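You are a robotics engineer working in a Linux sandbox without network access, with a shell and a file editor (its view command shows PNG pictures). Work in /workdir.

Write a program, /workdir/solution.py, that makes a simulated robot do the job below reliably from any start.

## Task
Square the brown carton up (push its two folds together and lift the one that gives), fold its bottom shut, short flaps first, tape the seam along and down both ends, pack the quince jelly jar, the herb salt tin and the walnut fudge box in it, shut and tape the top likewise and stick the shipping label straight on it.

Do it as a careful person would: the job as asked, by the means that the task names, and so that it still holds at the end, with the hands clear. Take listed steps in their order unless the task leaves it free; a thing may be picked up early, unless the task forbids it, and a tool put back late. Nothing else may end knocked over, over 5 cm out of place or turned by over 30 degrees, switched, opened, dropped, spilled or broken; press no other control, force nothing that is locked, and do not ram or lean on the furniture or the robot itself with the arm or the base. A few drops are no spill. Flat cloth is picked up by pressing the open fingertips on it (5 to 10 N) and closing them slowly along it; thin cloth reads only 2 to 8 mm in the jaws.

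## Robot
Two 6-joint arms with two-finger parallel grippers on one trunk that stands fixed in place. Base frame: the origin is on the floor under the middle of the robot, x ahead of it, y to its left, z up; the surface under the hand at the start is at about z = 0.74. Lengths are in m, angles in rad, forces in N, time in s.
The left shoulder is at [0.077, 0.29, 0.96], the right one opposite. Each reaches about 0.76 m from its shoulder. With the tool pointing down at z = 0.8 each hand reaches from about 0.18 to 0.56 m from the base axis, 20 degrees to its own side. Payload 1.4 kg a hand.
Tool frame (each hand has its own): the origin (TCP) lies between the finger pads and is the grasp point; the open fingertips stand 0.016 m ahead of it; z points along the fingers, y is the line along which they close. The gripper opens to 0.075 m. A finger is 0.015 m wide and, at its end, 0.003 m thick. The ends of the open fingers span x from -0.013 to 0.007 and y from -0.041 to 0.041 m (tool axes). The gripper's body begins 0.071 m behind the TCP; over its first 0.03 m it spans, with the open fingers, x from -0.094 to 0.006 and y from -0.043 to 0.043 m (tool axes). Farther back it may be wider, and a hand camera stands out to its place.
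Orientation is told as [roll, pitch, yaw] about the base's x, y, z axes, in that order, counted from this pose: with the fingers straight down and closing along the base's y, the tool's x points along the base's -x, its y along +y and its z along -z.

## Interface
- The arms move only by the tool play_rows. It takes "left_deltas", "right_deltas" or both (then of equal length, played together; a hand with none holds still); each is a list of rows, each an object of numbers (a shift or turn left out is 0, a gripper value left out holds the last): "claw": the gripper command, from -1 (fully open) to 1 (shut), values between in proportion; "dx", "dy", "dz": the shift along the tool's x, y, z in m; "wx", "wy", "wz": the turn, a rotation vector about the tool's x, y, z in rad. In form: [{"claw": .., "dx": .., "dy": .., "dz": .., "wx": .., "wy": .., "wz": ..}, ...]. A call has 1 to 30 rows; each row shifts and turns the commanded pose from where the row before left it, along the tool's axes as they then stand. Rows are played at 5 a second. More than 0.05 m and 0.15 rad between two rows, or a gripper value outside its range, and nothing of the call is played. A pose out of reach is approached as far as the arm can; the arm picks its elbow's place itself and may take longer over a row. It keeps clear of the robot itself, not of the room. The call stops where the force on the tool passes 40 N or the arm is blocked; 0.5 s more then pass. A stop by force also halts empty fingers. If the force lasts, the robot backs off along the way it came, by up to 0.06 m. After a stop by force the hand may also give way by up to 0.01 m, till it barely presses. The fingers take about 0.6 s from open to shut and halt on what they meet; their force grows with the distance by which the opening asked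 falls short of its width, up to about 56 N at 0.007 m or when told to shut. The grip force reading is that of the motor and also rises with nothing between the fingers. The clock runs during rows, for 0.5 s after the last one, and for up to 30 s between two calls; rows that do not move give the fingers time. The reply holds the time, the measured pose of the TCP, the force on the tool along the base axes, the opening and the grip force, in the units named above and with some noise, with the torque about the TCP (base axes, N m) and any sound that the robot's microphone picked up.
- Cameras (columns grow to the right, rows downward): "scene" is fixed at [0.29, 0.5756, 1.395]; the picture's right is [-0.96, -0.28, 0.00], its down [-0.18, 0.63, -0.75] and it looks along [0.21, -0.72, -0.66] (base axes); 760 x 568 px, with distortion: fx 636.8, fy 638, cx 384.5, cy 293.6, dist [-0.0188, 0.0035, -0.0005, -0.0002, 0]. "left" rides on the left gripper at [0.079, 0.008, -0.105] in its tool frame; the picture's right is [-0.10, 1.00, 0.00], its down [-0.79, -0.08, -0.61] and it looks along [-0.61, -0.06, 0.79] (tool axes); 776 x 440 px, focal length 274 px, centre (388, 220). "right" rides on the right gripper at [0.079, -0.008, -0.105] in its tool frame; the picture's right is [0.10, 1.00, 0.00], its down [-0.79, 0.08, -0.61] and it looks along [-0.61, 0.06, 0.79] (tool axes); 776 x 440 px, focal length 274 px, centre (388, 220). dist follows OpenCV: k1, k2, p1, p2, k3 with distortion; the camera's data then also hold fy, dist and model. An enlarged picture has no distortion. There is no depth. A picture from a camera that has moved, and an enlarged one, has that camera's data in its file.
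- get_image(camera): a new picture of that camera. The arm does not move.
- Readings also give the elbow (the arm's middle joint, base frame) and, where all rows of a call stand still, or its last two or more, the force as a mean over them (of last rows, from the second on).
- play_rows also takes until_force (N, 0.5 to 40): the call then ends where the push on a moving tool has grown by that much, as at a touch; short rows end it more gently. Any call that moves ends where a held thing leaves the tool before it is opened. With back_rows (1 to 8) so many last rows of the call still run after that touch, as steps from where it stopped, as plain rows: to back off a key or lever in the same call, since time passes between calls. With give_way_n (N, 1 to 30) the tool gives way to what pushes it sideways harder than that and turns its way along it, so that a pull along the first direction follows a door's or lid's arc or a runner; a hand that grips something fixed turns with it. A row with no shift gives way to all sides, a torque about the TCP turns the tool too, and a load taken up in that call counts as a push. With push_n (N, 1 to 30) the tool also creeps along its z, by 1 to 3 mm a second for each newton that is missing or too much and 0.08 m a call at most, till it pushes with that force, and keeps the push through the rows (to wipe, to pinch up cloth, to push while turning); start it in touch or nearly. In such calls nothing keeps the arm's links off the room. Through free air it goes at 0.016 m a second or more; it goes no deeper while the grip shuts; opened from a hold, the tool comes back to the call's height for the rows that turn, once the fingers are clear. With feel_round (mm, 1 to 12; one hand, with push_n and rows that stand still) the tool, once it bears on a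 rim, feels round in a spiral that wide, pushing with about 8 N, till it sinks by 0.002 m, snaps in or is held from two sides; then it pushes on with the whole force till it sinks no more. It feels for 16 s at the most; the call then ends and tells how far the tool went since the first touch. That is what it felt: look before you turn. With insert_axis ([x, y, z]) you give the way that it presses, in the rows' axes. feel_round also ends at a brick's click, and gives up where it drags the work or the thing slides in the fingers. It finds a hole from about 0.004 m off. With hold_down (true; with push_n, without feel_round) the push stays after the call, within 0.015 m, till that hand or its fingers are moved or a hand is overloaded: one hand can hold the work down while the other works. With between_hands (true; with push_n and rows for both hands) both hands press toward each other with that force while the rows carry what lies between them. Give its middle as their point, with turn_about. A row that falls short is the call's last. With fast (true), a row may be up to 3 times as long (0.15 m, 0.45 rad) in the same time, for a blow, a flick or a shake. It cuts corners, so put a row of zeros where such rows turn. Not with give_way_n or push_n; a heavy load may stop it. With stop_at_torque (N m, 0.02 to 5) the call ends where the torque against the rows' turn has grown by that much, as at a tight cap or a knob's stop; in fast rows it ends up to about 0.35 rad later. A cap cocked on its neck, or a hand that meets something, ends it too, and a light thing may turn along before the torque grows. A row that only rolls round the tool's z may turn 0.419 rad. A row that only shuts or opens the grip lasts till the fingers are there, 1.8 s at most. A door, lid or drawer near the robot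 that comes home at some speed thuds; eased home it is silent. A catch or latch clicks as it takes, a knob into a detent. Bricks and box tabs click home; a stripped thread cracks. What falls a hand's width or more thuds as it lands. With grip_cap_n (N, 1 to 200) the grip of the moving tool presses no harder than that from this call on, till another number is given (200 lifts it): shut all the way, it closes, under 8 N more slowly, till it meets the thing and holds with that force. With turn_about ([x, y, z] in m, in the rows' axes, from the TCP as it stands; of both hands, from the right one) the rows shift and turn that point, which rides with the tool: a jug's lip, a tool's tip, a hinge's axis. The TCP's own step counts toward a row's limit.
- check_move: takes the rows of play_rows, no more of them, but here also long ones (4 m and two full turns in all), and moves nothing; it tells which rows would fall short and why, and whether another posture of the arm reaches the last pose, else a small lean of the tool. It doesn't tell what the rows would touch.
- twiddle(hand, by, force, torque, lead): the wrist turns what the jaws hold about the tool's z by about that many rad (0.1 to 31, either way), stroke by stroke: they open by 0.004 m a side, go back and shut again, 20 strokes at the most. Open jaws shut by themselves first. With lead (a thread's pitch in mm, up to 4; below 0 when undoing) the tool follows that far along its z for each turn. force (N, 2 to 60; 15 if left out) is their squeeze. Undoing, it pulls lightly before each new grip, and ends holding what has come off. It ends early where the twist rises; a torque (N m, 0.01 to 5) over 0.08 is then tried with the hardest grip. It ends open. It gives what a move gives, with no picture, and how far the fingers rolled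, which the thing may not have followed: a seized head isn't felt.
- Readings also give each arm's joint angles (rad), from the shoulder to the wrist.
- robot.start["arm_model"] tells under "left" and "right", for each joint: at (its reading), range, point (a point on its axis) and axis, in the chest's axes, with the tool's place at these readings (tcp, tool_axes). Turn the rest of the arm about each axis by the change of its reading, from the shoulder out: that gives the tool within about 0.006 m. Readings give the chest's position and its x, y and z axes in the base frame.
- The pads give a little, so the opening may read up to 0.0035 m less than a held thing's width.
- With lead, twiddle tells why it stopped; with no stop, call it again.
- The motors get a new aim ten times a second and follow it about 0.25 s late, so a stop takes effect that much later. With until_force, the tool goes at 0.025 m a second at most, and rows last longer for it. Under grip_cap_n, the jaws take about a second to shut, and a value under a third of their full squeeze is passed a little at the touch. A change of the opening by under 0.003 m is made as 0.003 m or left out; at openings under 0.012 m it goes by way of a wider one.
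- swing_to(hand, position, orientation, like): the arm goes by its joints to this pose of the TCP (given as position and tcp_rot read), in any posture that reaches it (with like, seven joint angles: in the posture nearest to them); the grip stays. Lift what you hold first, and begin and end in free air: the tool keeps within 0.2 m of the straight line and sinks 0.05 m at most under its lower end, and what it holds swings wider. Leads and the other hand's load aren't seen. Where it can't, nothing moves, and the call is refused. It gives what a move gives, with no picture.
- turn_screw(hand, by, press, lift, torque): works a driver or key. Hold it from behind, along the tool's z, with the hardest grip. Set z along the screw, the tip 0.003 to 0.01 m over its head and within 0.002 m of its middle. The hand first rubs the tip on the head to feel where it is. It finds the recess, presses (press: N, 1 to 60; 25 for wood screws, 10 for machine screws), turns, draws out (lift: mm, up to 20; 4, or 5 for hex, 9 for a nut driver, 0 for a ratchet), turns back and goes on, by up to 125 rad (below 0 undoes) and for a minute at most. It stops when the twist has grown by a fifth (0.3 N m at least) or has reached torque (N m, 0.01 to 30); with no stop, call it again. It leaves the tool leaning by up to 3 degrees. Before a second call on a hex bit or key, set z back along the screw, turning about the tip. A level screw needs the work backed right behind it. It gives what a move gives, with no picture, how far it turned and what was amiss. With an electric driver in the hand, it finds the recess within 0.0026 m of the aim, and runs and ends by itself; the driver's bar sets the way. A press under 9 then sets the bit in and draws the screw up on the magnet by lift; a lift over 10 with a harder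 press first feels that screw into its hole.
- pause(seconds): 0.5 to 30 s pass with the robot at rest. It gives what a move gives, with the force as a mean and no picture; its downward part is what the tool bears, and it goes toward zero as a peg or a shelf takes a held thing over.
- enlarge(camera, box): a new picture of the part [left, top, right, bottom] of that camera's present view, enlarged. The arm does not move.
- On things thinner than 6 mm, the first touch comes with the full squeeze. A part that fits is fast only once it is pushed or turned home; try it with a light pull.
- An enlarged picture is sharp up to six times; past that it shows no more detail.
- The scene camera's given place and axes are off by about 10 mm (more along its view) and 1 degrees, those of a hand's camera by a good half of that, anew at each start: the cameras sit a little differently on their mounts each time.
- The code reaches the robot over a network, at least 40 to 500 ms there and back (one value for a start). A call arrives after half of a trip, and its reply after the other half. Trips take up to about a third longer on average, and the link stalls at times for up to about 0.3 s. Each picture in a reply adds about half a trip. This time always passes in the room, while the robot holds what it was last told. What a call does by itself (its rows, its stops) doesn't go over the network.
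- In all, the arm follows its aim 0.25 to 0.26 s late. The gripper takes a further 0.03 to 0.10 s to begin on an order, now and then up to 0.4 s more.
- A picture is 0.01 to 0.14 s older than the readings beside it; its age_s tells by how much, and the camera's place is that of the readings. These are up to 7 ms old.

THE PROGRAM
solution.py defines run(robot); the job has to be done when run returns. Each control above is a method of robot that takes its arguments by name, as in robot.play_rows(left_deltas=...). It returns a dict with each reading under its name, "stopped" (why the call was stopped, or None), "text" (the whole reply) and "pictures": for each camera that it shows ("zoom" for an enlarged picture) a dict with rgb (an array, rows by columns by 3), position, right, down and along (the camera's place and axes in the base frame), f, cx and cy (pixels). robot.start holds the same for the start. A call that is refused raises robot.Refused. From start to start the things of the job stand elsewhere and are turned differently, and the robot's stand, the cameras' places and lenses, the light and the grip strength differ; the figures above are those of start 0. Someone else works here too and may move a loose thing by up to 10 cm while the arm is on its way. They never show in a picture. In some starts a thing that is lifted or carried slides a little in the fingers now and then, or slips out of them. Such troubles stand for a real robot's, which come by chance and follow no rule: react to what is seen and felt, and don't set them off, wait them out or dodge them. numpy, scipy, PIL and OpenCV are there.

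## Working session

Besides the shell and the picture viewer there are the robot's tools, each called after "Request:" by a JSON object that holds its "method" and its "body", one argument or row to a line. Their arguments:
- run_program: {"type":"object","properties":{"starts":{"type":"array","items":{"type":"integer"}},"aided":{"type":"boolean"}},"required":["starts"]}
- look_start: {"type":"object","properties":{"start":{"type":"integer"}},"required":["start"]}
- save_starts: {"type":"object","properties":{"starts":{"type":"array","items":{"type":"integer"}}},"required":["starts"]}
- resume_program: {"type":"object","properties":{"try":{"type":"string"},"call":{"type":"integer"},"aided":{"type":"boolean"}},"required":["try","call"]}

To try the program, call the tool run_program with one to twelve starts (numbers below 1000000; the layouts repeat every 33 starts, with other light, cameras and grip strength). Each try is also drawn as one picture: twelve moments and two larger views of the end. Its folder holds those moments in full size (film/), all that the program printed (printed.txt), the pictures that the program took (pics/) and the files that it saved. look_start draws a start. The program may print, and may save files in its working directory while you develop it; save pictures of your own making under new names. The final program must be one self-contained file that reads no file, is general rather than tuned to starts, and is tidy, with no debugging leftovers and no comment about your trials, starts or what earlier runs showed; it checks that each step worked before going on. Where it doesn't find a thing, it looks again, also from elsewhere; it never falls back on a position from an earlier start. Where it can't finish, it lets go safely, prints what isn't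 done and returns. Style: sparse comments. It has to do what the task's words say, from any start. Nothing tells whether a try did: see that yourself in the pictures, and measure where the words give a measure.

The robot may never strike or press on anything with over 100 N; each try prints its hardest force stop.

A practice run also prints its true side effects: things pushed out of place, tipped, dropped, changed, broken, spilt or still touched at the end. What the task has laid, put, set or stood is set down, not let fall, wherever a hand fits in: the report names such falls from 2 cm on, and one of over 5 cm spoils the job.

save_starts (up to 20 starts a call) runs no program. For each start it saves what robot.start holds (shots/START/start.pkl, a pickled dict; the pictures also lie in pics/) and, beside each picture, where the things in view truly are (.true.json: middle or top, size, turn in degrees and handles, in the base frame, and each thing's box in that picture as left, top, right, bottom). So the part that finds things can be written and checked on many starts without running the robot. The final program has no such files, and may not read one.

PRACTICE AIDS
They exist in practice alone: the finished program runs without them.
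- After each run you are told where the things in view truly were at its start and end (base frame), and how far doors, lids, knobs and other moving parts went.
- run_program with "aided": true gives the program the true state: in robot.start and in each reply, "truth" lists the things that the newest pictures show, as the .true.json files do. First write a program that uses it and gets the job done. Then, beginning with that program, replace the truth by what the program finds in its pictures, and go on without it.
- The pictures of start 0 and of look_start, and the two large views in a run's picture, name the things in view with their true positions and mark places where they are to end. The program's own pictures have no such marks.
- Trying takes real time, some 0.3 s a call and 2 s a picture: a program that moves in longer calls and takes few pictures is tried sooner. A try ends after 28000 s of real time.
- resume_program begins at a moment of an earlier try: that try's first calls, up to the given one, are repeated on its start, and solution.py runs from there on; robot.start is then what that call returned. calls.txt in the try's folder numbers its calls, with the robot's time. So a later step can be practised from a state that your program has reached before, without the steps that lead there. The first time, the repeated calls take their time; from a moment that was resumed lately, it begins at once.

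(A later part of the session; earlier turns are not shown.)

View /workdir/runs/097_start175/film.png

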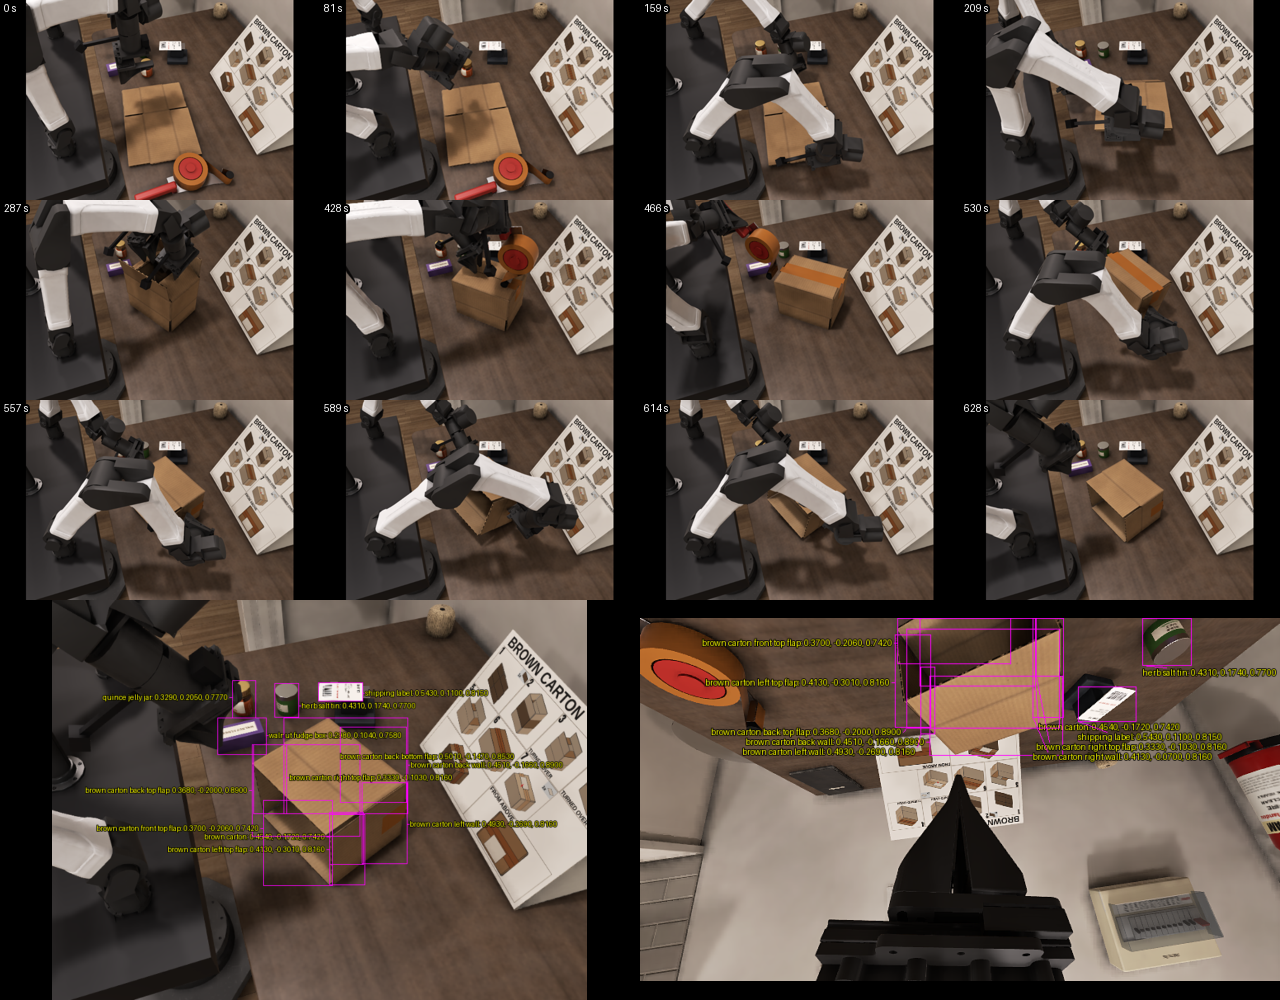

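```bash
cd /workdir && cat dev/lab.py | head -150; for s in 168 179 183 185 167 170 182 187 176 169; do echo "== $s"; grep -E "\(turn |turn_over" runs/097_start$s/log.txt | cut -c1-200; done
```

```text
"""Development harness: loads src/*.py, adds truth-based looking, marks and prints."""
import os, sys, glob, pickle, time
for _f in sorted(glob.glob('/workdir/src/[a-z]_*.py')): exec(compile(open(_f).read(), _f, 'exec'))
np.set_printoptions(precision=3, suppress=True, linewidth=220)
DRY = bool(os.environ.get('DRY')); deg = np.degrees
def mm(v): return np.round(np.asarray(v)*1000).astype(int)
def true_carton(things):
    """Carton from one picture's truth."""
    t = {x['name'].replace('brown carton ', ''): x for x in things}
    w = [v['now'] if 'back' not in k else 180-v['now'] for k, v in t.items() if k.endswith('wall')]
    if not w: return None
    c = Carton(np.eye(4), rad(w[0])); P = []; Q = []; A = []; B = []
    for k, v in t.items():
        s = k.split()
        if k == 'brown carton': P.append(EZ*CARD/2); Q.append(v['centre'])
        elif s[-1] == 'wall':
            W, L = c.wall(s[0]); P.append(apply(W, [L/2, 0, -CARD/2])); Q.append(v['centre']); A.append(-EY); B.append(v['axis'])
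        elif s[-1] == 'flap':
            F = c.flap(s[0], s[1], 0); P.append(F[:3, 3]); Q.append(v['pivot']); A.append(F[:3, 0]); B.append(v['axis']); c.flaps[s[0], s[1]] = rad(v['now'])
    P, Q = np.array(P), np.array(Q); R = Rotation.align_vectors(np.r_[Q-Q.mean(0), np.array(B)*.07], np.r_[P-P.mean(0), np.array(A)*.07])[0].as_matrix()
    c.frame = pose(R, Q.mean(0)-R@P.mean(0)); return c
def describe(c):
    R = c.frame[:3, :3]
    return (f"mid={mm(c.middle())} x={R[:,0].round(2)} y={R[:,1].round(2)} wall={deg(c.angle):.1f} " +
            ' '.join(f'{k[0][0]}{k[1][0]}={deg(a):.0f}' for k, a in sorted(c.flaps.items(), key=lambda a: a[0][::-1]) if abs(a) > .03))
def why(arm, H, stages, P, grace=0.):
    for F, S, *f in stages:
        q, m = arm.solve(F@H); lean = leaning(arm.hand, q, f[0])-q if f else 0.; d = {k: arm.clearance(q[None], P, {k: v}, grace, .03, lean)[0] for k, v in S.items()}; k = min(d, key=d.get)
        print(f'     p={mm((F@H)[:3,3])} z={(F@H)[:3,2].round(2)} q={q.round(2)} m={m:.2f} {k} {d[k]*1000:.0f}')
def canon(c, packed=None):
    """True carton relabelled so that its upper end is 'bottom' and x points to the left."""
    if abs(c.frame[2,1])<.7: return c
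    M=c.middle(); R=c.frame[:3,:3]; fl=dict(c.flaps); ang=c.angle; sw={'front':'back','back':'front','left':'right','right':'left','top':'bottom','bottom':'top'}
    if R[2,1]>0: R=R@rx(np.pi); ang=np.pi-ang; fl={(sw[n] if n in('front','back') else n,sw[e]):a for (n,e),a in fl.items()}
    if R[1,0]<0: R=R@ry(np.pi); fl={(sw[n],e):a for (n,e),a in fl.items()}
    n=Carton(pose(R),ang,fl); return n.but(shift(M-n.middle())@n.frame)

NAMES={'box':'walnut fudge box','jar':'quince jelly jar','tin':'herb salt tin','gun':'red tape gun','label':'shipping label'}
OPT=dict(cheat=False,debug=True,quiet=False,roller=1)
def _getstate(v): return {k:x for k,x in v.__dict__.items() if k!='colour'}
def _setstate(v,d):
    v.__dict__.update(d); red,green,blue=np.log(cv2.GaussianBlur(v.rgb.astype(np.float32),(0,0),.6)+4).transpose(2,0,1)
    v.colour=np.dstack([red-green,green-blue,(red+green+blue)/3]); v.colour[~v.free]=np.nan
View.__getstate__=_getstate; View.__setstate__=_setstate
def caller(k=2): return sys._getframe(k).f_code.co_name
def cdiff(c,t):
    d=logr(c.frame[:3,:3]@t.frame[:3,:3].T); fl=[f'{k[0][0]}{k[1][0]}{deg(c.flaps.get(k,0)-a):+.0f}' for k,a in t.flaps.items() if abs(c.flaps.get(k,0)-a)>.1]
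    e=(c.middle()-t.middle())*1000; bad=np.linalg.norm(e)>6 or np.linalg.norm(d)>.06 or abs(c.angle-t.angle)>.08
    return f"err={e.round(1)} rot={deg(d).round(1)} wall{deg(c.angle-t.angle):+.1f} {' '.join(fl)}",bad
class Lab(Job):
    def __init__(s, robot):
        s.n=0; s.t=0; s.truth={}; s.tc=None; s.M=np.eye(4); s.fits=[]; s.take(robot.start); Job.__init__(s,robot)
    def take(s,r):
        if r.get('truth') and not DRY:
            for t in r['truth']: s.truth[t['name']]=t
            s.tc=true_carton(r['truth']) or s.tc
    def true(s): return canon(s.tc.but(s.M@s.tc.frame))
    def true_place(s,name):
        t=s.truth[NAMES[name]]; return s.M@planar(*t['centre'][:2],rad(t['yaw']+90*(name=='label')))
    def call(s,name,**k):
        r=Job.call(s,name,**k); s.n+=1; s.take(r)
        if name=='play_rows' and not DRY:
            with open('joints.pkl','ab') as f:
                for h,a in s.arms.items():
                    if h+'_deltas' in k: q=ik(h,a.read)[0]; pickle.dump(dict(n=s.n,hand=h,cmd=ik(h,a.command)[0],read=q,aim=a.angles(a.aim),at=a.joints(),give=a.give(q,a.push),lag=a.lag,push=a.push,weight=a.weight,rows=len(k[h+'_deltas']),F=r[h+'_force'],who=caller(4)+'.'+caller(3)),f)
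        if any('out of reach' in k for k in r): print('  SHORT',s.n,caller(4),caller(5),[k for k in r if 'out of reach' in k][0][:150])
        if 'left_position' in r:
            s.r=r; s.t=r['time']; extra=[l for l in r['text'].split('\n') if l.strip() and not l.startswith(('time','left_','right_','chest','left joints','right joints','stops so far'))]
            if extra: print('  TEXT',s.n,' / '.join(extra)[:200])
        return r
    def play(s,paths,jaws=None,pushes=None,**o):
        if DRY:
            out={}
            for h,p in paths.items():
                a=s[h]; q=a.angles(np.array(p[::2]+p[-1:])); P=np.vstack([hand_points(np.ravel((jaws or {}).get(h,a.jaws))[-1]),a.load])
                push=np.reshape((pushes or {}).get(h,a.push),(-1,3))[-1]; lean=np.zeros(q.shape); lean[-1]=a.give(q[-1],push)
                for k,v in s.solids(None if len(paths)==2 else h,['carton']).items():
                    if k not in('table','load') and (d:=a.clearance(q,P[:len(P)-len(a.load)*k.startswith('told')],{k:v},lean=lean).min())<.003 and not (k.split()[0] in NAMES and k.split()[0]==getattr(s,'cur',0)): out[h[0]+':'+k]=int(d*1000)
            if len(paths)==2:
                d=min(s['right'].clearance(s['right'].angles(paths['right'][min(i,len(paths['right'])-1)])[None],s['right'].points(),s['left'].solids(paths['left'][min(i,len(paths['left'])-1)],s['left'].jaws))[0] for i in range(0,max(map(len,paths.values())),2))
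                if d<.005: out['arms']=int(d*1000)
            f=sys._getframe(1)
            while f.f_code.co_name in('move','press','grip','settle','together','play'): f=f.f_back
            if out: print('  CLOSE',f.f_code.co_name,f.f_lineno,out)
        Job.play(s,paths,jaws,pushes,**o)
        if DRY:
            for h,w in (jaws or {}).items():
                if np.ravel(w)[-1]==0:
                    f=sys._getframe(1); W=.002
                    while f:
                        if f.f_code.co_name=='pick_up': W=GRIPS[f.f_locals['name']][0]
                        f=f.f_back
                    s[h].width=s.robot.w[h]=W
    def survey(s):
        if not DRY:
            Job.survey(s); print('  found',*[f"{k} {mm((s.places[k]-s.true_place(k))[:2,3])}" for k in NAMES if NAMES[k] in s.truth],'table',mm(s.table[:2,3]),deg(heading(s.table[:3,0])).round(),s.width,len(s.things['others'])); return
        L=pickle.load(open('/workdir/dev/layouts.pkl','rb'))[s.robot.n]; s.believe(Carton(L['carton'],FLAT)); s.table,s.width,s.things['others']=L['table']
        for k in NAMES: s.note(k,L[k])
        R=np.random.default_rng(s.robot.n+100*int(os.environ.get('SEED',0)))
        for h in HANDS:
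            if os.environ.get('SEED'):
                o=rad(np.clip(R.normal(size=6)*[.3,.3,.4,4,1.8,3.3],-7.5,7.5)); s[h].adjust(o,shift(fk(h,PLAIN)[:3,3]-fk(h,PLAIN+o)[:3,3]+R.normal(size=3)*.003))
            s.robot.T[h]=s[h].read=ASIDE[h]; s[h].aim=s[h].tool(s[h].joints()); s[h].sync()
        if os.environ.get('SEED'): print('off',*[deg(s[h].offsets[3:5]).round().astype(int) for h in HANDS])
    def debug_cal(s,x,a,b):
        t=s.truth['brown carton']; s.M=planar(*x[-3:])@inv(planar(*t['centre'][:2],rad(t['yaw'])))
        print(f'  cal {np.median(abs(a)):.2f} {np.median(abs(b)):.2f}',*[f'{deg(y[:6]).round(1)} {mm(y[12:17])}' for y in np.split(x[:-3],2)],'flat',mm(x[-3:-1]),deg(x[-1]).round(),'off',mm(x[-3:-1]-t['centre'][:2]),(deg(x[-1])-t['yaw']).round(1))
    def see(s,name,hand,**k):
        s.cur=name
        if DRY:
            if k: s.visit(hand,s.places[name][:3,3]+EZ*.04,[.4,0,-1],.22)
            return s.places[name]
        s.truth.pop(NAMES[name],None); before=s.places[name]; s.seen=[]
        try: G=Job.see(s,name,hand,**k)
        finally: pickle.dump((s.seen,name,before,s.true_place(name) if NAMES[name] in s.truth else None),open(f'see_{s.n:03}.pkl','wb'))
        if NAMES[name] in s.truth:
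            T=s.true_place(name); print(f'[{s.n} {s.t:.0f}s] {caller()} {name} at',mm(G[:2,3]),'moved',mm((G-before)[:2,3]),'err',((G-T)[:2,3]*1000).round(1),deg(wrap(heading(G[:3,0])-heading(T[:3,0]),SYMMETRY[name] or 1e-9)).round(1),'tilt',s.truth[NAMES[name]].get('tilt'),len(s.seen))
        return G
    def view(s,*a,**k):
        if DRY: return None
        v=Job.view(s,*a,**k); s.seen=getattr(s,'seen',[])[-7:]+[v]; return v
    def debug_fit(s,views,guesses,radius,c,share,error):
        s.fits.append(f"{''.join(v.camera[0] for v in views)}:{share:.2f}/{error*1000:.1f}"); s.last=(views,guesses,radius)
    def see_carton(s,*guesses,**k):
        if DRY: s.believe(guesses[0]); return s.carton
        who=caller(3) if caller() in('review','confirm') else caller(); who+='?'*(caller()=='confirm')
        s.fits=[]
        try: c=Job.see_carton(s,*guesses,**k)
        except Failed:
            if not OPT['cheat']: raise
            c=guesses[0]
        finally: pickle.dump((*s.last,s.true()),open(f'fit_{s.n:03}.pkl','wb'))
        t=s.true(); text,bad=cdiff(c,t); print(f'[{s.n} {s.t:.0f}s]',who,describe(t),'|',text,*s.fits,'BAD'*int(bad))
        if bad and OPT['cheat']:
            g=min(guesses,key=lambda g:gap(g.frame,t.frame)[1]+abs(g.angle-t.angle)); s.believe(g.but(t.frame,t.angle if g.angle!=FLAT else None,{k:a for k,a in t.flaps.items() if g.flaps.get(k)!=np.pi/2}))
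        return s.carton
    def debug(s,tag):
        if tag.startswith('HITCH'): print(f'[{s.n} {s.t:.0f}s]',tag); assert not DRY,tag
        if DRY or not OPT['debug']: return
        s.call('get_image',camera='scene'); c=s.true(); F=c.lid() if abs(c.frame[2,1])>.7 else c.frame
        print(f'[{s.n} {s.t:.0f}s] ({tag})',describe(c),*[f"{h[0]}:{mm(apply(inv(F)@s[h].now(),s[h].point))} e={mm(F[:3,:3].T@(apply(s[h].now(),s[h].point)-apply(s[h].aim,s[h].point)))}" for h in HANDS])
    def debug_roller(s,lid,H,place,along,up):
        if DRY or not OPT['roller']: return
        R=s['right']; G=R.now()@inv(H); r=s.r; t=''
        if OPT['roller']>1:
            s.truth.pop(NAMES['gun'],None); s.call('get_image',camera='scene'); g=s.truth.get(NAMES['gun'])
            if g:
                L=s.true().lid(); c,h=apply(s.M,g['centre']),apply(s.M,g['handles'][0]); Q=Rotation.align_vectors([h-c,G[:3,2]],[[-.094,-.017,0],EZ],[np.inf,1])[0].as_matrix()
                t=f"true {mm(apply(inv(L),c+Q@(ROLLER-[0,0,.029])))} slip {deg(logr(G[:3,:3].T@Q)).round(0)} tilt {g['tilt']} lid {mm((inv(lid)@L)[:3,3])}"
        print(f"   {s.n} {np.array([*place,along,up])} at {mm(apply(inv(lid)@G,ROLLER))} w {R.width*1000:.1f} F {(lid[:3,:3].T@r['right_force']).round(0)}",t)
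== 168
[288 453s] turn_over? [ 439 -182  866] yaw=137 up=-1.00 wall=88.1 bb=90 fb=90 lb=90 rb=90 | err=[-0.6  0.   0.1] rot=[-0.   0.   0.3] wall+0.1  slr:0.90/1.8 
[292 458s] (turn 10) [ 447 -177  893] yaw=134 up=-0.94 wall=88.1 bb=90 fb=90 lb=90 rb=90 l:[113  -2 -84] e=[ 2 -2 -1] r:[-108   11  -70] e=[-2  2 -5]
[294 460s] (turn 36) [ 462 -156  876] yaw=126 up=0.10 wall=88.1 bb=90 fb=90 lb=90 rb=90 l:[115  34  82] e=[ 5 -4 -7] r:[-108   46  100] e=[-2  0 -2]
[296 463s] (turn 65) [ 418 -180  844] yaw=112 up=-0.98 wall=91.9  l:[111 -12 -21] e=[ 3  1 -3] r:[-111  -13   -5] e=[-2  2 -1]
[298 465s] (turn 90) [ 410 -183  795] yaw=113 up=-1.00 wall=91.9  l:[111 -12 -21] e=[6 4 7] r:[-111  -12   -6] e=[ 0  1 23]
[304 473s] turn_over [ 410 -183  795] yaw=113 up=-1.00 wall=91.9  | err=[-0.5  1.  -0.2] rot=[0.  0.  0.2] wall-0.7  slr:0.66/1.7 
== 179
[301 447s] turn_over? [ 444 -164  866] yaw=136 up=-1.00 wall=87.7 bb=90 fb=90 lb=90 rb=90 | err=[ 0.  -2.8  0.1] rot=[0.  0.  0.1] wall+0.6  sl:0.82/2.2 
[305 452s] (turn 10) [ 450 -163  891] yaw=135 up=-0.97 wall=87.7 bb=90 fb=90 lb=90 rb=90 l:[109  -2 -79] e=[ 0 -2  3] r:[-110   15  -62] e=[-3  1 -2]
[307 454s] (turn 36) [ 453 -155  879] yaw=127 up=0.04 wall=87.7 bb=90 fb=90 lb=90 rb=90 l:[112  20  80] e=[ 3 -2 -3] r:[-109   31  108] e=[-3  0 -2]
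[309 456s] (turn 65) [ 427 -174  857] yaw=110 up=-0.73 wall=92.3  l:[108  -9 -37] e=[ 1 -4  0] r:[-112  -32  -20] e=[-4  1 -1]
[311 458s] (turn 90) [ 421 -180  808] yaw=114 up=-0.99 wall=92.3  l:[108 -11 -39] e=[ 1 -3  7] r:[-114   -3  -44] e=[-5  0 -5]
[317 466s] turn_over [ 419 -181  795] yaw=114 up=-1.00 wall=92.3  | err=[ 2.2 -2.2 -0.2] rot=[-0.   0.   1.9] wall-1.6  slr:0.60/2.0 
== 183
[388 660s] turn_over? [ 443 -168  866] yaw=136 up=-1.00 wall=87.5 bb=90 fb=90 lb=90 rb=90 | err=[ 3.6 -2.5  0.1] rot=[ 0.  -0.  -0.1] wall+0.5  sl:0.85/2.1 
[392 666s] (turn 10) [ 443 -168  901] yaw=131 up=-0.99 wall=87.5 bb=90 fb=90 lb=90 rb=90 l:[109  -4 -82] e=[ 2 -2  0] r:[-111    0  -78] e=[-2  2 -2]
[394 668s] (turn 36) [ 445 -161  868] yaw=124 up=-0.73 wall=92.5  l:[110  -3 -33] e=[ 4  1 -5] r:[-113  -17  -13] e=[-2 -1  0]
[396 672s] (turn 65) [ 419 -175  854] yaw=111 up=-0.96 wall=92.5  l:[108  -6 -32] e=[ 4  2 -4] r:[-114  -18  -12] e=[-2  0  1]
[398 674s] (turn 90) [ 412 -180  795] yaw=110 up=-1.00 wall=92.5  l:[108  -6 -31] e=[ 4  2 -3] r:[-114  -17  -27] e=[-1  0  2]
[404 683s] turn_over [ 412 -180  795] yaw=110 up=-1.00 wall=92.5  | err=[-0.2  0.3 -0.2] rot=[0.  0.  0.4] wall-1.4  slr:0.53/2.0 
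== 185
[321 492s] turn_over? [ 450 -177  866] yaw=134 up=-1.00 wall=88.0 bb=90 fb=90 lb=90 rb=90 | err=[-0.1  1.2  0.1] rot=[-0.   0.  -0.2] wall+0.4  sl:0.81/2.2 
[326 498s] (turn 10) [ 448 -175  900] yaw=130 up=-0.99 wall=88.0 bb=90 fb=90 lb=90 rb=90 l:[111  -3 -79] e=[ 1 -2  0] r:[-109   -3  -80] e=[-1  0 -2]
[328 501s] (turn 36) [ 427 -183  878] yaw=124 up=-0.98 wall=92.0  l:[111 -11 -39] e=[2 0 1] r:[-110   -6  -26] e=[-2 -1 -3]
[330 503s] (turn 65) [ 421 -178  866] yaw=112 up=-0.99 wall=92.0  l:[109  -8 -38] e=[ 2 -2  1] r:[-111   -7  -25] e=[-1  1  0]
[332 506s] (turn 90) [ 417 -180  800] yaw=112 up=-1.00 wall=92.0  l:[108  -9 -38] e=[ 2 -1  1] r:[-111   -7  -25] e=[-1  0  3]
[341 526s] turn_over [ 417 -180  795] yaw=112 up=-1.00 wall=92.0  | err=[ 2.6  0.5 -0.2] rot=[0.  0.  0.2] wall-0.9  slr:0.50/2.0 slrr:0.53/1.7 
== 167
[325 582s] turn_over? [ 442 -179  866] yaw=134 up=-1.00 wall=87.5 bb=90 fb=90 lb=90 rb=90 | err=[ 2.6 -0.4  0.1] rot=[-0.   0.   0.2] wall-0.0  sl:0.78/2.6 
[331 591s] (turn 10) [ 445 -175  888] yaw=133 up=-0.98 wall=87.5 bb=90 fb=90 lb=90 rb=90 l:[108  -2 -76] e=[ 1 -1  1] r:[-111   12  -62] e=[-2  2 -4]
[333 594s] (turn 36) [ 447 -165  872] yaw=125 up=0.42 wall=87.5 bb=90 fb=90 lb=90 rb=90 l:[112  18  82] e=[ 3 -3 -2] r:[-109   37  100] e=[-3 -1 -2]
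[335 597s] (turn 65) [ 422 -174  854] yaw=110 up=-0.87 wall=92.5  l:[108  -9 -34] e=[ 3  3 -4] r:[-113  -25  -17] e=[-1  0  0]
[337 600s] (turn 90) [ 407 -183  795] yaw=109 up=-1.00 wall=92.6  l:[108 -11 -32] e=[ 3  1 -3] r:[-113  -23  -30] e=[-2  1 -1]
[343 608s] turn_over [ 407 -183  795] yaw=109 up=-1.00 wall=92.6  | err=[ 0.  -0.9 -0.2] rot=[-0.  -0.  -0.4] wall-1.6  slr:0.55/1.7 
== 170
[291 523s] turn_over? [ 433 -174  866] yaw=134 up=-1.00 wall=88.2 bb=90 fb=90 lb=90 rb=90 | err=[ 0.7 -1.5  0.1] rot=[-0.  0. -0.] wall+0.3  sl:0.74/3.4 
[296 531s] (turn 10) [ 432 -175  901] yaw=131 up=-0.99 wall=88.2 bb=90 fb=90 lb=90 rb=90 l:[112  -2 -83] e=[ 5  1 -3] r:[-112   -2  -79] e=[-2  1  0]
[298 534s] (turn 36) [ 409 -187  879] yaw=124 up=-0.78 wall=91.8  l:[112  -9 -29] e=[ 8 -5 -7] r:[-114   -4  -26] e=[-1  0  1]
[300 537s] (turn 65) [ 416 -180  863] yaw=113 up=-0.99 wall=91.8  l:[110  -6 -32] e=[ 5  1 -4] r:[-115   -4  -25] e=[-2  0  0]
[302 540s] (turn 90) [ 418 -179  795] yaw=113 up=-1.00 wall=91.8  l:[110  -4 -30] e=[ 5  3 -1] r:[-115   -5  -26] e=[-3 -1  3]
[308 549s] turn_over [ 418 -179  795] yaw=113 up=-1.00 wall=91.8  | err=[ 1.1 -1.7 -0.3] rot=[-0.  -0.   0.8] wall-0.7  slr:0.70/1.7 
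== 182
[312 502s] turn_over? [ 435 -172  866] yaw=134 up=-1.00 wall=87.8 bb=90 fb=90 lb=90 rb=90 | err=[ 2.3 -1.6  0.1] rot=[0.  0.  0.1] wall+0.3  sl:0.91/2.2 
[316 507s] (turn 10) [ 437 -173  900] yaw=130 up=-0.99 wall=87.8 bb=90 fb=90 lb=90 rb=90 l:[113  -2 -84] e=[ 5 -2 -4] r:[-112   -2  -79] e=[-3  2 -2]
[318 509s] (turn 36) [ 420 -180  870] yaw=123 up=-1.00 wall=92.2  l:[112 -10 -30] e=[ 7 -2 -7] r:[-114   -9  -25] e=[-2  0  1]
[320 512s] (turn 65) [ 418 -181  862] yaw=111 up=-1.00 wall=92.2  l:[111  -7 -32] e=[ 3 -1  0] r:[-114  -10  -24] e=[-4  0 -2]
[322 514s] (turn 90) [ 416 -182  796] yaw=112 up=-1.00 wall=92.2  l:[111  -8 -30] e=[4 1 0] r:[-115   -9  -26] e=[-4 -1  3]
[328 523s] turn_over [ 416 -182  795] yaw=112 up=-1.00 wall=92.2  | err=[ 1.1 -2.  -0.2] rot=[ 0. -0.  0.] wall-1.1  slr:0.67/1.9 
== 187
[373 617s] turn_over? [ 434 -174  866] yaw=135 up=-1.00 wall=87.8 bb=90 fb=90 lb=90 rb=90 | err=[-0.9 -0.1  0.1] rot=[-0.   0.   1.1] wall-0.1  slr:0.73/2.8 
[379 625s] (turn 10) [ 432 -174  900] yaw=132 up=-0.99 wall=87.8 bb=90 fb=90 lb=90 rb=90 l:[112  -4 -84] e=[ 5  3 -5] r:[-112   -3  -78] e=[-2  0 -1]
[381 628s] (turn 36) [ 425 -176  870] yaw=126 up=-0.97 wall=92.2  l:[111 -10 -32] e=[ 8  8 -7] r:[-114   -7  -27] e=[-1 -1  2]
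[383 631s] (turn 65) [ 419 -180  862] yaw=113 up=-0.99 wall=92.2  l:[110  -7 -31] e=[3 3 0] r:[-115   -8  -25] e=[-5 -1 -1]
[385 633s] (turn 90) [ 415 -181  796] yaw=113 up=-1.00 wall=92.2  l:[110  -7 -30] e=[4 5 1] r:[-115   -8  -27] e=[-4  0  1]
[391 641s] turn_over [ 415 -182  795] yaw=113 up=-1.00 wall=92.2  | err=[ 3.4 -1.1 -0.2] rot=[-0.   0.   1.2] wall-1.5  slr:0.55/2.0 
== 176
[399 655s] turn_over? [ 457 -187  866] yaw=139 up=-1.00 wall=87.8 bb=90 fb=90 lb=90 rb=90 | err=[1.5 0.2 0.1] rot=[-0.  -0.   0.1] wall+0.0  sl:0.81/2.6 
[405 662s] (turn 10) [ 461 -180  890] yaw=139 up=-0.95 wall=87.8 bb=90 fb=90 lb=90 rb=90 l:[112  -4 -79] e=[ 3 -1 -3] r:[-111   12  -68] e=[-4 -1 -2]
[407 665s] (turn 36) [ 464 -166  884] yaw=127 up=-0.13 wall=87.8 bb=90 fb=90 lb=90 rb=90 l:[116  24  79] e=[ 4 -1 -5] r:[-109   27  106] e=[-4 -1 -1]
[409 668s] (turn 65) [ 435 -170  845] yaw=110 up=0.66 wall=87.8 bb=90 fb=90 lb=90 rb=90 l:[114  32  87] e=[ 4  0 -2] r:[-109   45  114] e=[-4 -2  0]
[411 670s] (turn 90) [ 408 -189  795] yaw=109 up=-1.00 wall=92.2  l:[112 -14 -26] e=[1 0 3] r:[-112  -29  -30] e=[-6 -4 -1]
[417 678s] turn_over [ 408 -189  795] yaw=109 up=-1.00 wall=92.2  | err=[ 2.1 -1.  -0.3] rot=[-0.  -0.   1.4] wall-1.4  slr:0.62/2.0 
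== 169
[368 592s] turn_over? [ 432 -180  866] yaw=135 up=-1.00 wall=88.6 bb=90 fb=90 lb=90 rb=90 | err=[ 0.5 -0.6  0.1] rot=[-0.   0.  -0.1] wall+0.3  sl:0.91/2.2 
[375 600s] (turn 10) [ 440 -179  893] yaw=134 up=-0.97 wall=88.6 bb=90 fb=90 lb=90 rb=90 l:[108  -3 -80] e=[ 0  0 15] r:[-112    9  -63] e=[ -8   0 -12]
[377 602s] (turn 36) [ 445 -178  917] yaw=122 up=-0.84 wall=88.6 bb=90 fb=90 lb=90 rb=90 l:[108  -3 -80] e=[-3  2 16] r:[-114   10  -65] e=[-12  -2  -7]
[379 605s] (turn 65) [ 492 -156  872] yaw=110 up=-0.43 wall=88.6 bb=90 fb=90 lb=90 rb=90 ft=3 l:[112  59 118] e=[ 1 -6  5] r:[-112   44  132] e=[-9 -3 -2]
[381 608s] (turn 90) [ 470 -170  862] yaw=110 up=-0.31 wall=88.6 bb=90 fb=90 lb=90 rb=90 l:[110  61  42] e=[ 1 -4  4] r:[-114   49   60] e=[-9  0 -4]
```

View /workdir/runs/097_start169/film.png

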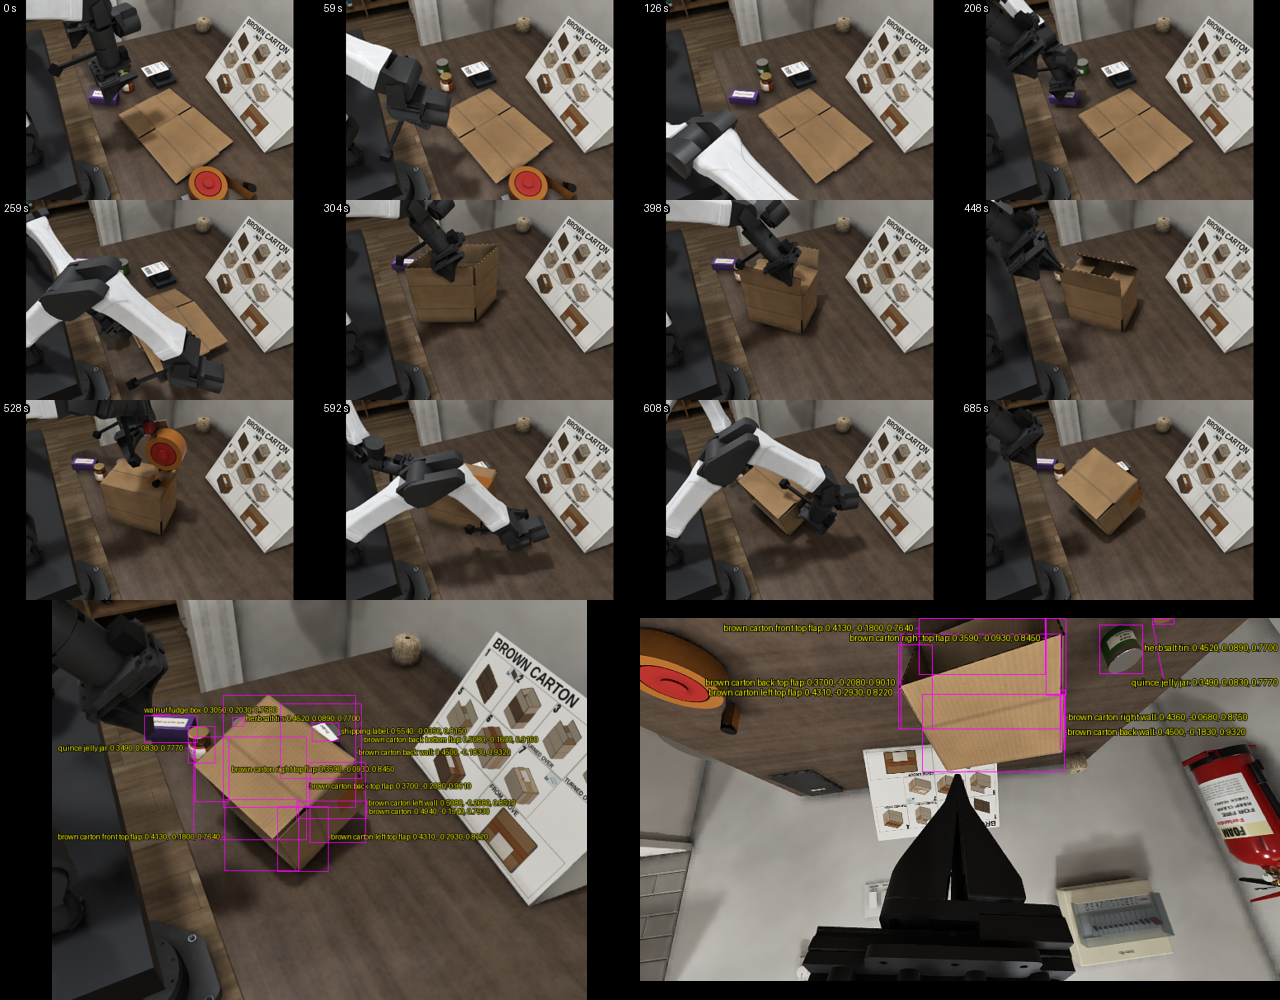

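```bash
cd /workdir && sed -n '/MARK s3/,$p' runs/097_start181/log.txt | cut -c1-230 | head -90; echo; sed -n '/MARK s5/,$p' runs/097_start176/log.txt | cut -c1-230 | head -20
```

```text
MARK s3 call 227
[231 390s] hold_shut? [ 439 -172  866] yaw=134 up=-1.00 wall=88.1 bb=45 fb=45 lb=88 rb=88 | err=[0.8 0.4 0.1] rot=[-0.   0.  -0.8] wall+0.1  slr:0.82/1.7 
[236 399s] (pressed) [ 439 -172  866] yaw=134 up=-1.00 wall=88.1 bb=90 fb=90 lb=90 rb=90 l:[42 -2  5] e=[2 0 4] r:[ 73 198 153] e=[-1  0 -1]
[239 399s] hold_shut [ 439 -172  866] yaw=134 up=-1.00 wall=88.1 bb=90 fb=90 lb=90 rb=90 | err=[0.9 0.4 0.1] rot=[-0.   0.  -0.5] wall+0.2  slr:0.69/1.9 
[241 407s] pick_up gun at [ 375 -659] moved [-5  0] err [-3.1  1.5] 0.4 tilt 0 1
MARK ready0 call 252
   253 [-135.  -48.   84.    0.    0.] at [-132    2  -48] w 21.8 F [-5. -2. -2.] 
  TEXT 254 heard: rip
   254 [-120.5  -48.    84.     1.5    0. ] at [-125   -3  -44] w 21.8 F [-6. -2. -2.] 
   255 [-120.5  -48.    84.     5.5    0.5] at [-129   -4  -43] w 21.8 F [-10.  -2.  -4.] 
  TEXT 256 heard: rip
   256 [-120.5  -35.    84.     5.5    0.8] at [-128   -3  -29] w 21.8 F [-6.  0. -7.] 
  TEXT 257 heard: rip
   257 [-120.5  -22.    84.     5.5    0.8] at [-129   -3  -15] w 21.8 F [-5.  1. -9.] 
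  TEXT 258 heard: rip
   258 [-120.5   -8.    84.     5.5    0.8] at [-119   -9    8] w 21.8 F [-2.  2. -3.] 
  TEXT 259 heard: rip
   259 [-120.5   -8.    84.     1.5    0.5] at [-75 -10   8] w 21.8 F [ 4.  2. -3.] 
   260 [-118.5    6.    84.     1.5    0.3] at [-89  -4  11] w 21.8 F [ 4.  3. -8.] 
   261 [-110.     9.    83.     1.5   -0.5] at [-87   0   9] w 21.8 F [-4. -3.  0.] 
  TEXT 262 heard: rip
   262 [-110.     8.4   82.     2.7   -5. ] at [-86  -1  11] w 21.8 F [-4. -1.  5.] 
   263 [-110.     9.    82.     1.    -0.5] at [-87   1   9] w 21.8 F [ 0.  1. -6.] 
   264 [-97.  13.  80.   1.   0.] at [-89  -3  18] w 21.8 F [-4. -2. -0.] 
   265 [-97.   12.   80.    0.5  -6. ] at [-89   0  11] w 21.8 F [-3. -2.  5.] 
  TEXT 266 heard: rip
   266 [-70.   12.   74.    0.5  -6. ] at [-72   1  12] w 21.8 F [-3. -2.  4.] 
  TEXT 272 heard: rip
   272 [ 0.  12.  56.   0.5 -6. ] at [ 5 -6 14] w 21.8 F [-1. -3.  3.] 
  TEXT 273 heard: rip
   273 [50.  12.  48.   0.5 -6. ] at [51 -9 16] w 21.8 F [-1. -1.  4.] 
  TEXT 274 heard: rip
   274 [98.  12.  43.   0.5 -6. ] at [112  -9   7] w 21.8 F [-1.  2. -3.] 
   275 [100.   12.   42.    0.5  -2. ] at [114  -4  -1] w 21.8 F [-0. -2. -2.] 
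   276 [110.    8.4  42.    0.   -1.5] at [117  -1  -1] w 21.8 F [-3.  3. -7.] 
   277 [110.    8.4  42.   -1.8  -5. ] at [115   3  -4] w 21.8 F [-2.  2. -4.] 
   278 [111.   9.  41.   0.  -1.] at [113  -2   6] w 21.8 F [-2.  0. -2.] 
   279 [121.5   3.   39.    0.   -0.3] at [121  -1   1] w 21.8 F [-0. -0. -1.] 
   280 [120.5  -9.   36.   -1.   -0.3] at [115   4  -8] w 21.8 F [-0.  0. -2.] 
  TEXT 281 heard: rip
   281 [120.5  -9.   36.   -5.5  -0.5] at [115   2  -6] w 21.8 F [ 4. -1. -2.] 
  TEXT 282 heard: rip
   282 [120.5 -22.   31.   -5.5  -0.8] at [115   5 -22] w 21.8 F [ 5. -0. -2.] 
   283 [120.5 -33.   30.   -5.5  -0.8] at [114   4 -32] w 21.8 F [ 4. -0. -2.] 
  TEXT 284 heard: rip
   284 [120.5 -43.   30.   -5.5  -0.8] at [114   5 -40] w 21.8 F [ 4.  1. -2.] 
   285 [120.5 -46.   38.   -4.5  -0.3] at [114   3 -39] w 21.8 F [ 4.  1. -7.] 
   286 [120.5 -46.   44.   -4.5  -0.3] at [113   3 -42] w 21.8 F [ 5.  0. -7.] 
  TEXT 287 heard: snap
   287 [120.5 -46.   50.   -4.5  -0.3] at [114   3 -43] w 21.8 F [ 5.  1. -7.] 
   288 [120.5 -46.   50.    0.    0. ] at [116   3 -44] w 21.8 F [ 1. -1. -8.] 
   289 [145.5 -46.   50.    0.    0. ] at [145   0 -46] w 21.8 F [-4.  4. -6.] 
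[290 481s] (cut) [ 439 -173  866] yaw=134 up=-1.00 wall=88.1 bb=90 fb=90 lb=90 rb=90 l:[ 62 -58   5] e=[3 3 5] r:[145  -2 -46] e=[0 0 0]
[293 484s] (lifted) [ 434 -162  886] yaw=135 up=-0.98 wall=88.1 bb=90 fb=90 lb=90 rb=90 l:[ 63 -59  -1] e=[2 0 1] r:[128   1 -94] e=[0 0 1]
  TEXT 294 heard: thud
[295 489s] (left gone) [ 438 -241  795] yaw=163 up=-1.00 wall=91.8  l:[ 346 -423  266] e=[ 1 -1  1] r:[ 148 -139   25] e=[2 0 0]
[302 507s] put_down gun at [ 377 -662] moved [ 1 -3] err [-3.8  1.1] 0.6 tilt 0 1
[307 514s] taped [ 438 -241  795] yaw=163 up=-1.00 wall=91.8  | err=[ 2.3  2.3 71.5] rot=[ 0.  -0.   1.2] wall-3.0 bb+89 rb+89 lb+90 fb+89 bt-90 sl:0.52/3.1 slr:0.55/2.6 BAD
  tape sl 0.0
[309 514s] HITCH the tape does not run all the way
[310 514s] (HITCH the tape does not run all the way) [ 438 -241  795] yaw=163 up=-1.00 wall=91.8  l:[ 347 -424  264] e=[ 3 -2 -1] r:[-34 459 -36] e=[-3  1  1]
Starting afresh, since the tape does not run all the way.
[324 548s] persist [ 438 -241  795] yaw=163 up=-1.00 wall=91.8  | err=[ 2.5  2.4 71.5] rot=[ 0.  -0.  -0.1] wall-2.2 rb+89 bb+89 fb+89 lb+90 bt-91 slr:0.49/2.4 slrr:0.55/2.1 BAD
  SHORT 325 sweep travel left hand out of reach, approached as far as the arm can
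  TEXT 325 left hand out of reach, approached as far as the arm can: row 15 (row 15: the arm would meet the other arm; short by 0.022 m and 0.017 rad)
  SHORT 326 sweep travel left hand out of reach, approached as far as the arm can
  TEXT 326 left hand out of reach, approached as far as the arm can: row 1 (row 1: the arm would meet the other arm; short by 0.037 m and 0.035 rad)
[326 554s] HITCH the left hand fell short
[327 554s] (HITCH the left hand fell short) [ 438 -241  795] yaw=163 up=-1.00 wall=91.8  l:[ 34 -33 172] e=[0 0 0] r:[179  72 226] e=[0 1 1]
Starting afresh, since the left hand fell short.
  SHORT 328 press let_be left hand out of reach, approached as far as the arm can
  TEXT 328 left hand out of reach, approached as far as the arm can: row 1 (row 1: the arm would meet the other arm; short by 0.004 m and 0.017 rad)
  SHORT 329 press let_be left hand out of reach, approached as far as the arm can
  TEXT 329 left hand out of reach, approached as far as the arm can: row 1 (row 1: the arm would meet the other arm; short by 0.004 m and 0.017 rad)
  SHORT 330 press let_be left hand out of reach, approached as far as the arm can
  TEXT 330 left hand out of reach, approached as far as the arm can: row 1 (row 1: the arm would meet the other arm; short by 0.004 m and 0.017 rad)
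  SHORT 331 press let_be left hand out of reach, approached as far as the arm can
  TEXT 331 left hand out of reach, approached as far as the arm can: row 1 (row 1: the arm would meet the other arm; short by 0.004 m and 0.017 rad)
  SHORT 332 grip let_go left hand out of reach, approached as far as the arm can
  TEXT 332 left hand out of reach, approached as far as the arm can: row 1 (row 1: the arm would meet the other arm; short by 0.005 m and 0.017 rad)
  SHORT 333 grip let_go left hand out of reach, approached as far as the arm can
  TEXT 333 left hand out of reach, approached as far as the arm can: row 1 (row 1: the arm would meet the other arm; short by 0.005 m and 0.017 rad)
  SHORT 334 grip let_go left hand out of reach, approached as far as the arm can
  TEXT 334 left hand out of reach, approached as far as the arm can: row 1 (row 1: the arm would meet the other arm; short by 0.005 m and 0.017 rad)
  SHORT 335 grip let_go left hand out of reach, approached as far as the arm can
  TEXT 335 left hand out of reach, approached as far as the arm can: row 1 (row 1: the arm would meet the other arm; short by 0.004 m and 0.017 rad)
[347 588s] persist [ 438 -241  795] yaw=163 up=-1.00 wall=91.8  | err=[ 1.6  1.8 71.5] rot=[ 0.  -0.  -0.1] wall-1.4 rb+89 bb+89 fb+89 lb+90 bt-90 slr:0.52/2.2 slrr:0.57/2.0 BAD
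  SHORT 348 sweep travel left hand out of reach, approached as far as the arm can
  TEXT 348 left hand out of reach, approached as far as the arm can: row 15 (row 15: the arm would meet the other arm; short by 0.021 m and 0.017 rad)
  SHORT 349 sweep travel left hand out of reach, approached as far as the arm can

MARK s5 call 417
[422 684s] lead? [ 408 -189  795] yaw=109 up=-1.00 wall=92.2  | err=[ 0.  -2.5 -0.3] rot=[-0.   0.   0.6] wall-0.6  slr:0.64/1.8 
[433 699s] lead [ 483 -202  795] yaw=133 up=-1.00 wall=92.2  | err=[ 0.2 -2.4 -0.3] rot=[-0.  -0.   0.8] wall-0.8  slr:0.67/1.9 
  low l take the box: m=0.16 z=[-0.08 -0.04 -1.  ]
     p=[272 142 774] z=[-0.08 -0.04 -1.  ] q=[ 0.74  0.28  2.42  0.49  1.48 -1.89] m=0.17 slab 2
     p=[272 142 834] z=[-0.08 -0.04 -1.  ] q=[ 0.74  0.1   2.32  0.76  1.48 -1.9 ] m=0.16 slab 2
[436 707s] pick_up box at [266 138] moved [-2 -1] err [-0.5 -3.1] -0.7 tilt 0 1
  SHORT 437 move pick_up left hand out of reach, approached as far as the arm can
  TEXT 437 left hand out of reach, approached as far as the arm can: row 3 (row 3: the arm would meet the robot's body; short by 0.01 m and 0.0 rad)
  SHORT 438 move pick_up left hand out of reach, approached as far as the arm can
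  TEXT 438 left hand out of reach, approached as far as the arm can: row 1 (row 1: the arm would meet the robot's body; short by 0.02 m and 0.0 rad)
  SHORT 439 move pick_up left hand out of reach, approached as far as the arm can
  TEXT 439 left hand out of reach, approached as far as the arm can: row 1 (row 1: the arm would meet the robot's body; short by 0.026 m and 0.0 rad)
[439 710s] HITCH the left hand fell short
[440 710s] (HITCH the left hand fell short) [ 483 -202  795] yaw=133 up=-1.00 wall=92.2  l:[399 -79 -63] e=[0 0 0] r:[121 209 224] e=[ 1 -2 -1]
Starting afresh, since the left hand fell short.
[450 724s] persist [ 483 -202  795] yaw=133 up=-1.00 wall=92.2  | err=[ 0.5 -2.1 -0.3] rot=[ 0. -0.  1.] wall-0.9  slr:0.70/1.6 
  low l take the box: m=0.09 z=[-0.23 -0.12 -0.97]
     p=[273 142 774] z=[-0.23 -0.12 -0.97] q=[ 0.63  0.33  2.34  0.61  1.33 -2.03] m=0.03 slab 13
     p=[273 142 834] z=[-0.23 -0.12 -0.97] q=[ 0.62  0.16  2.24  0.87  1.33 -2.03] m=0.03 slab 18
```

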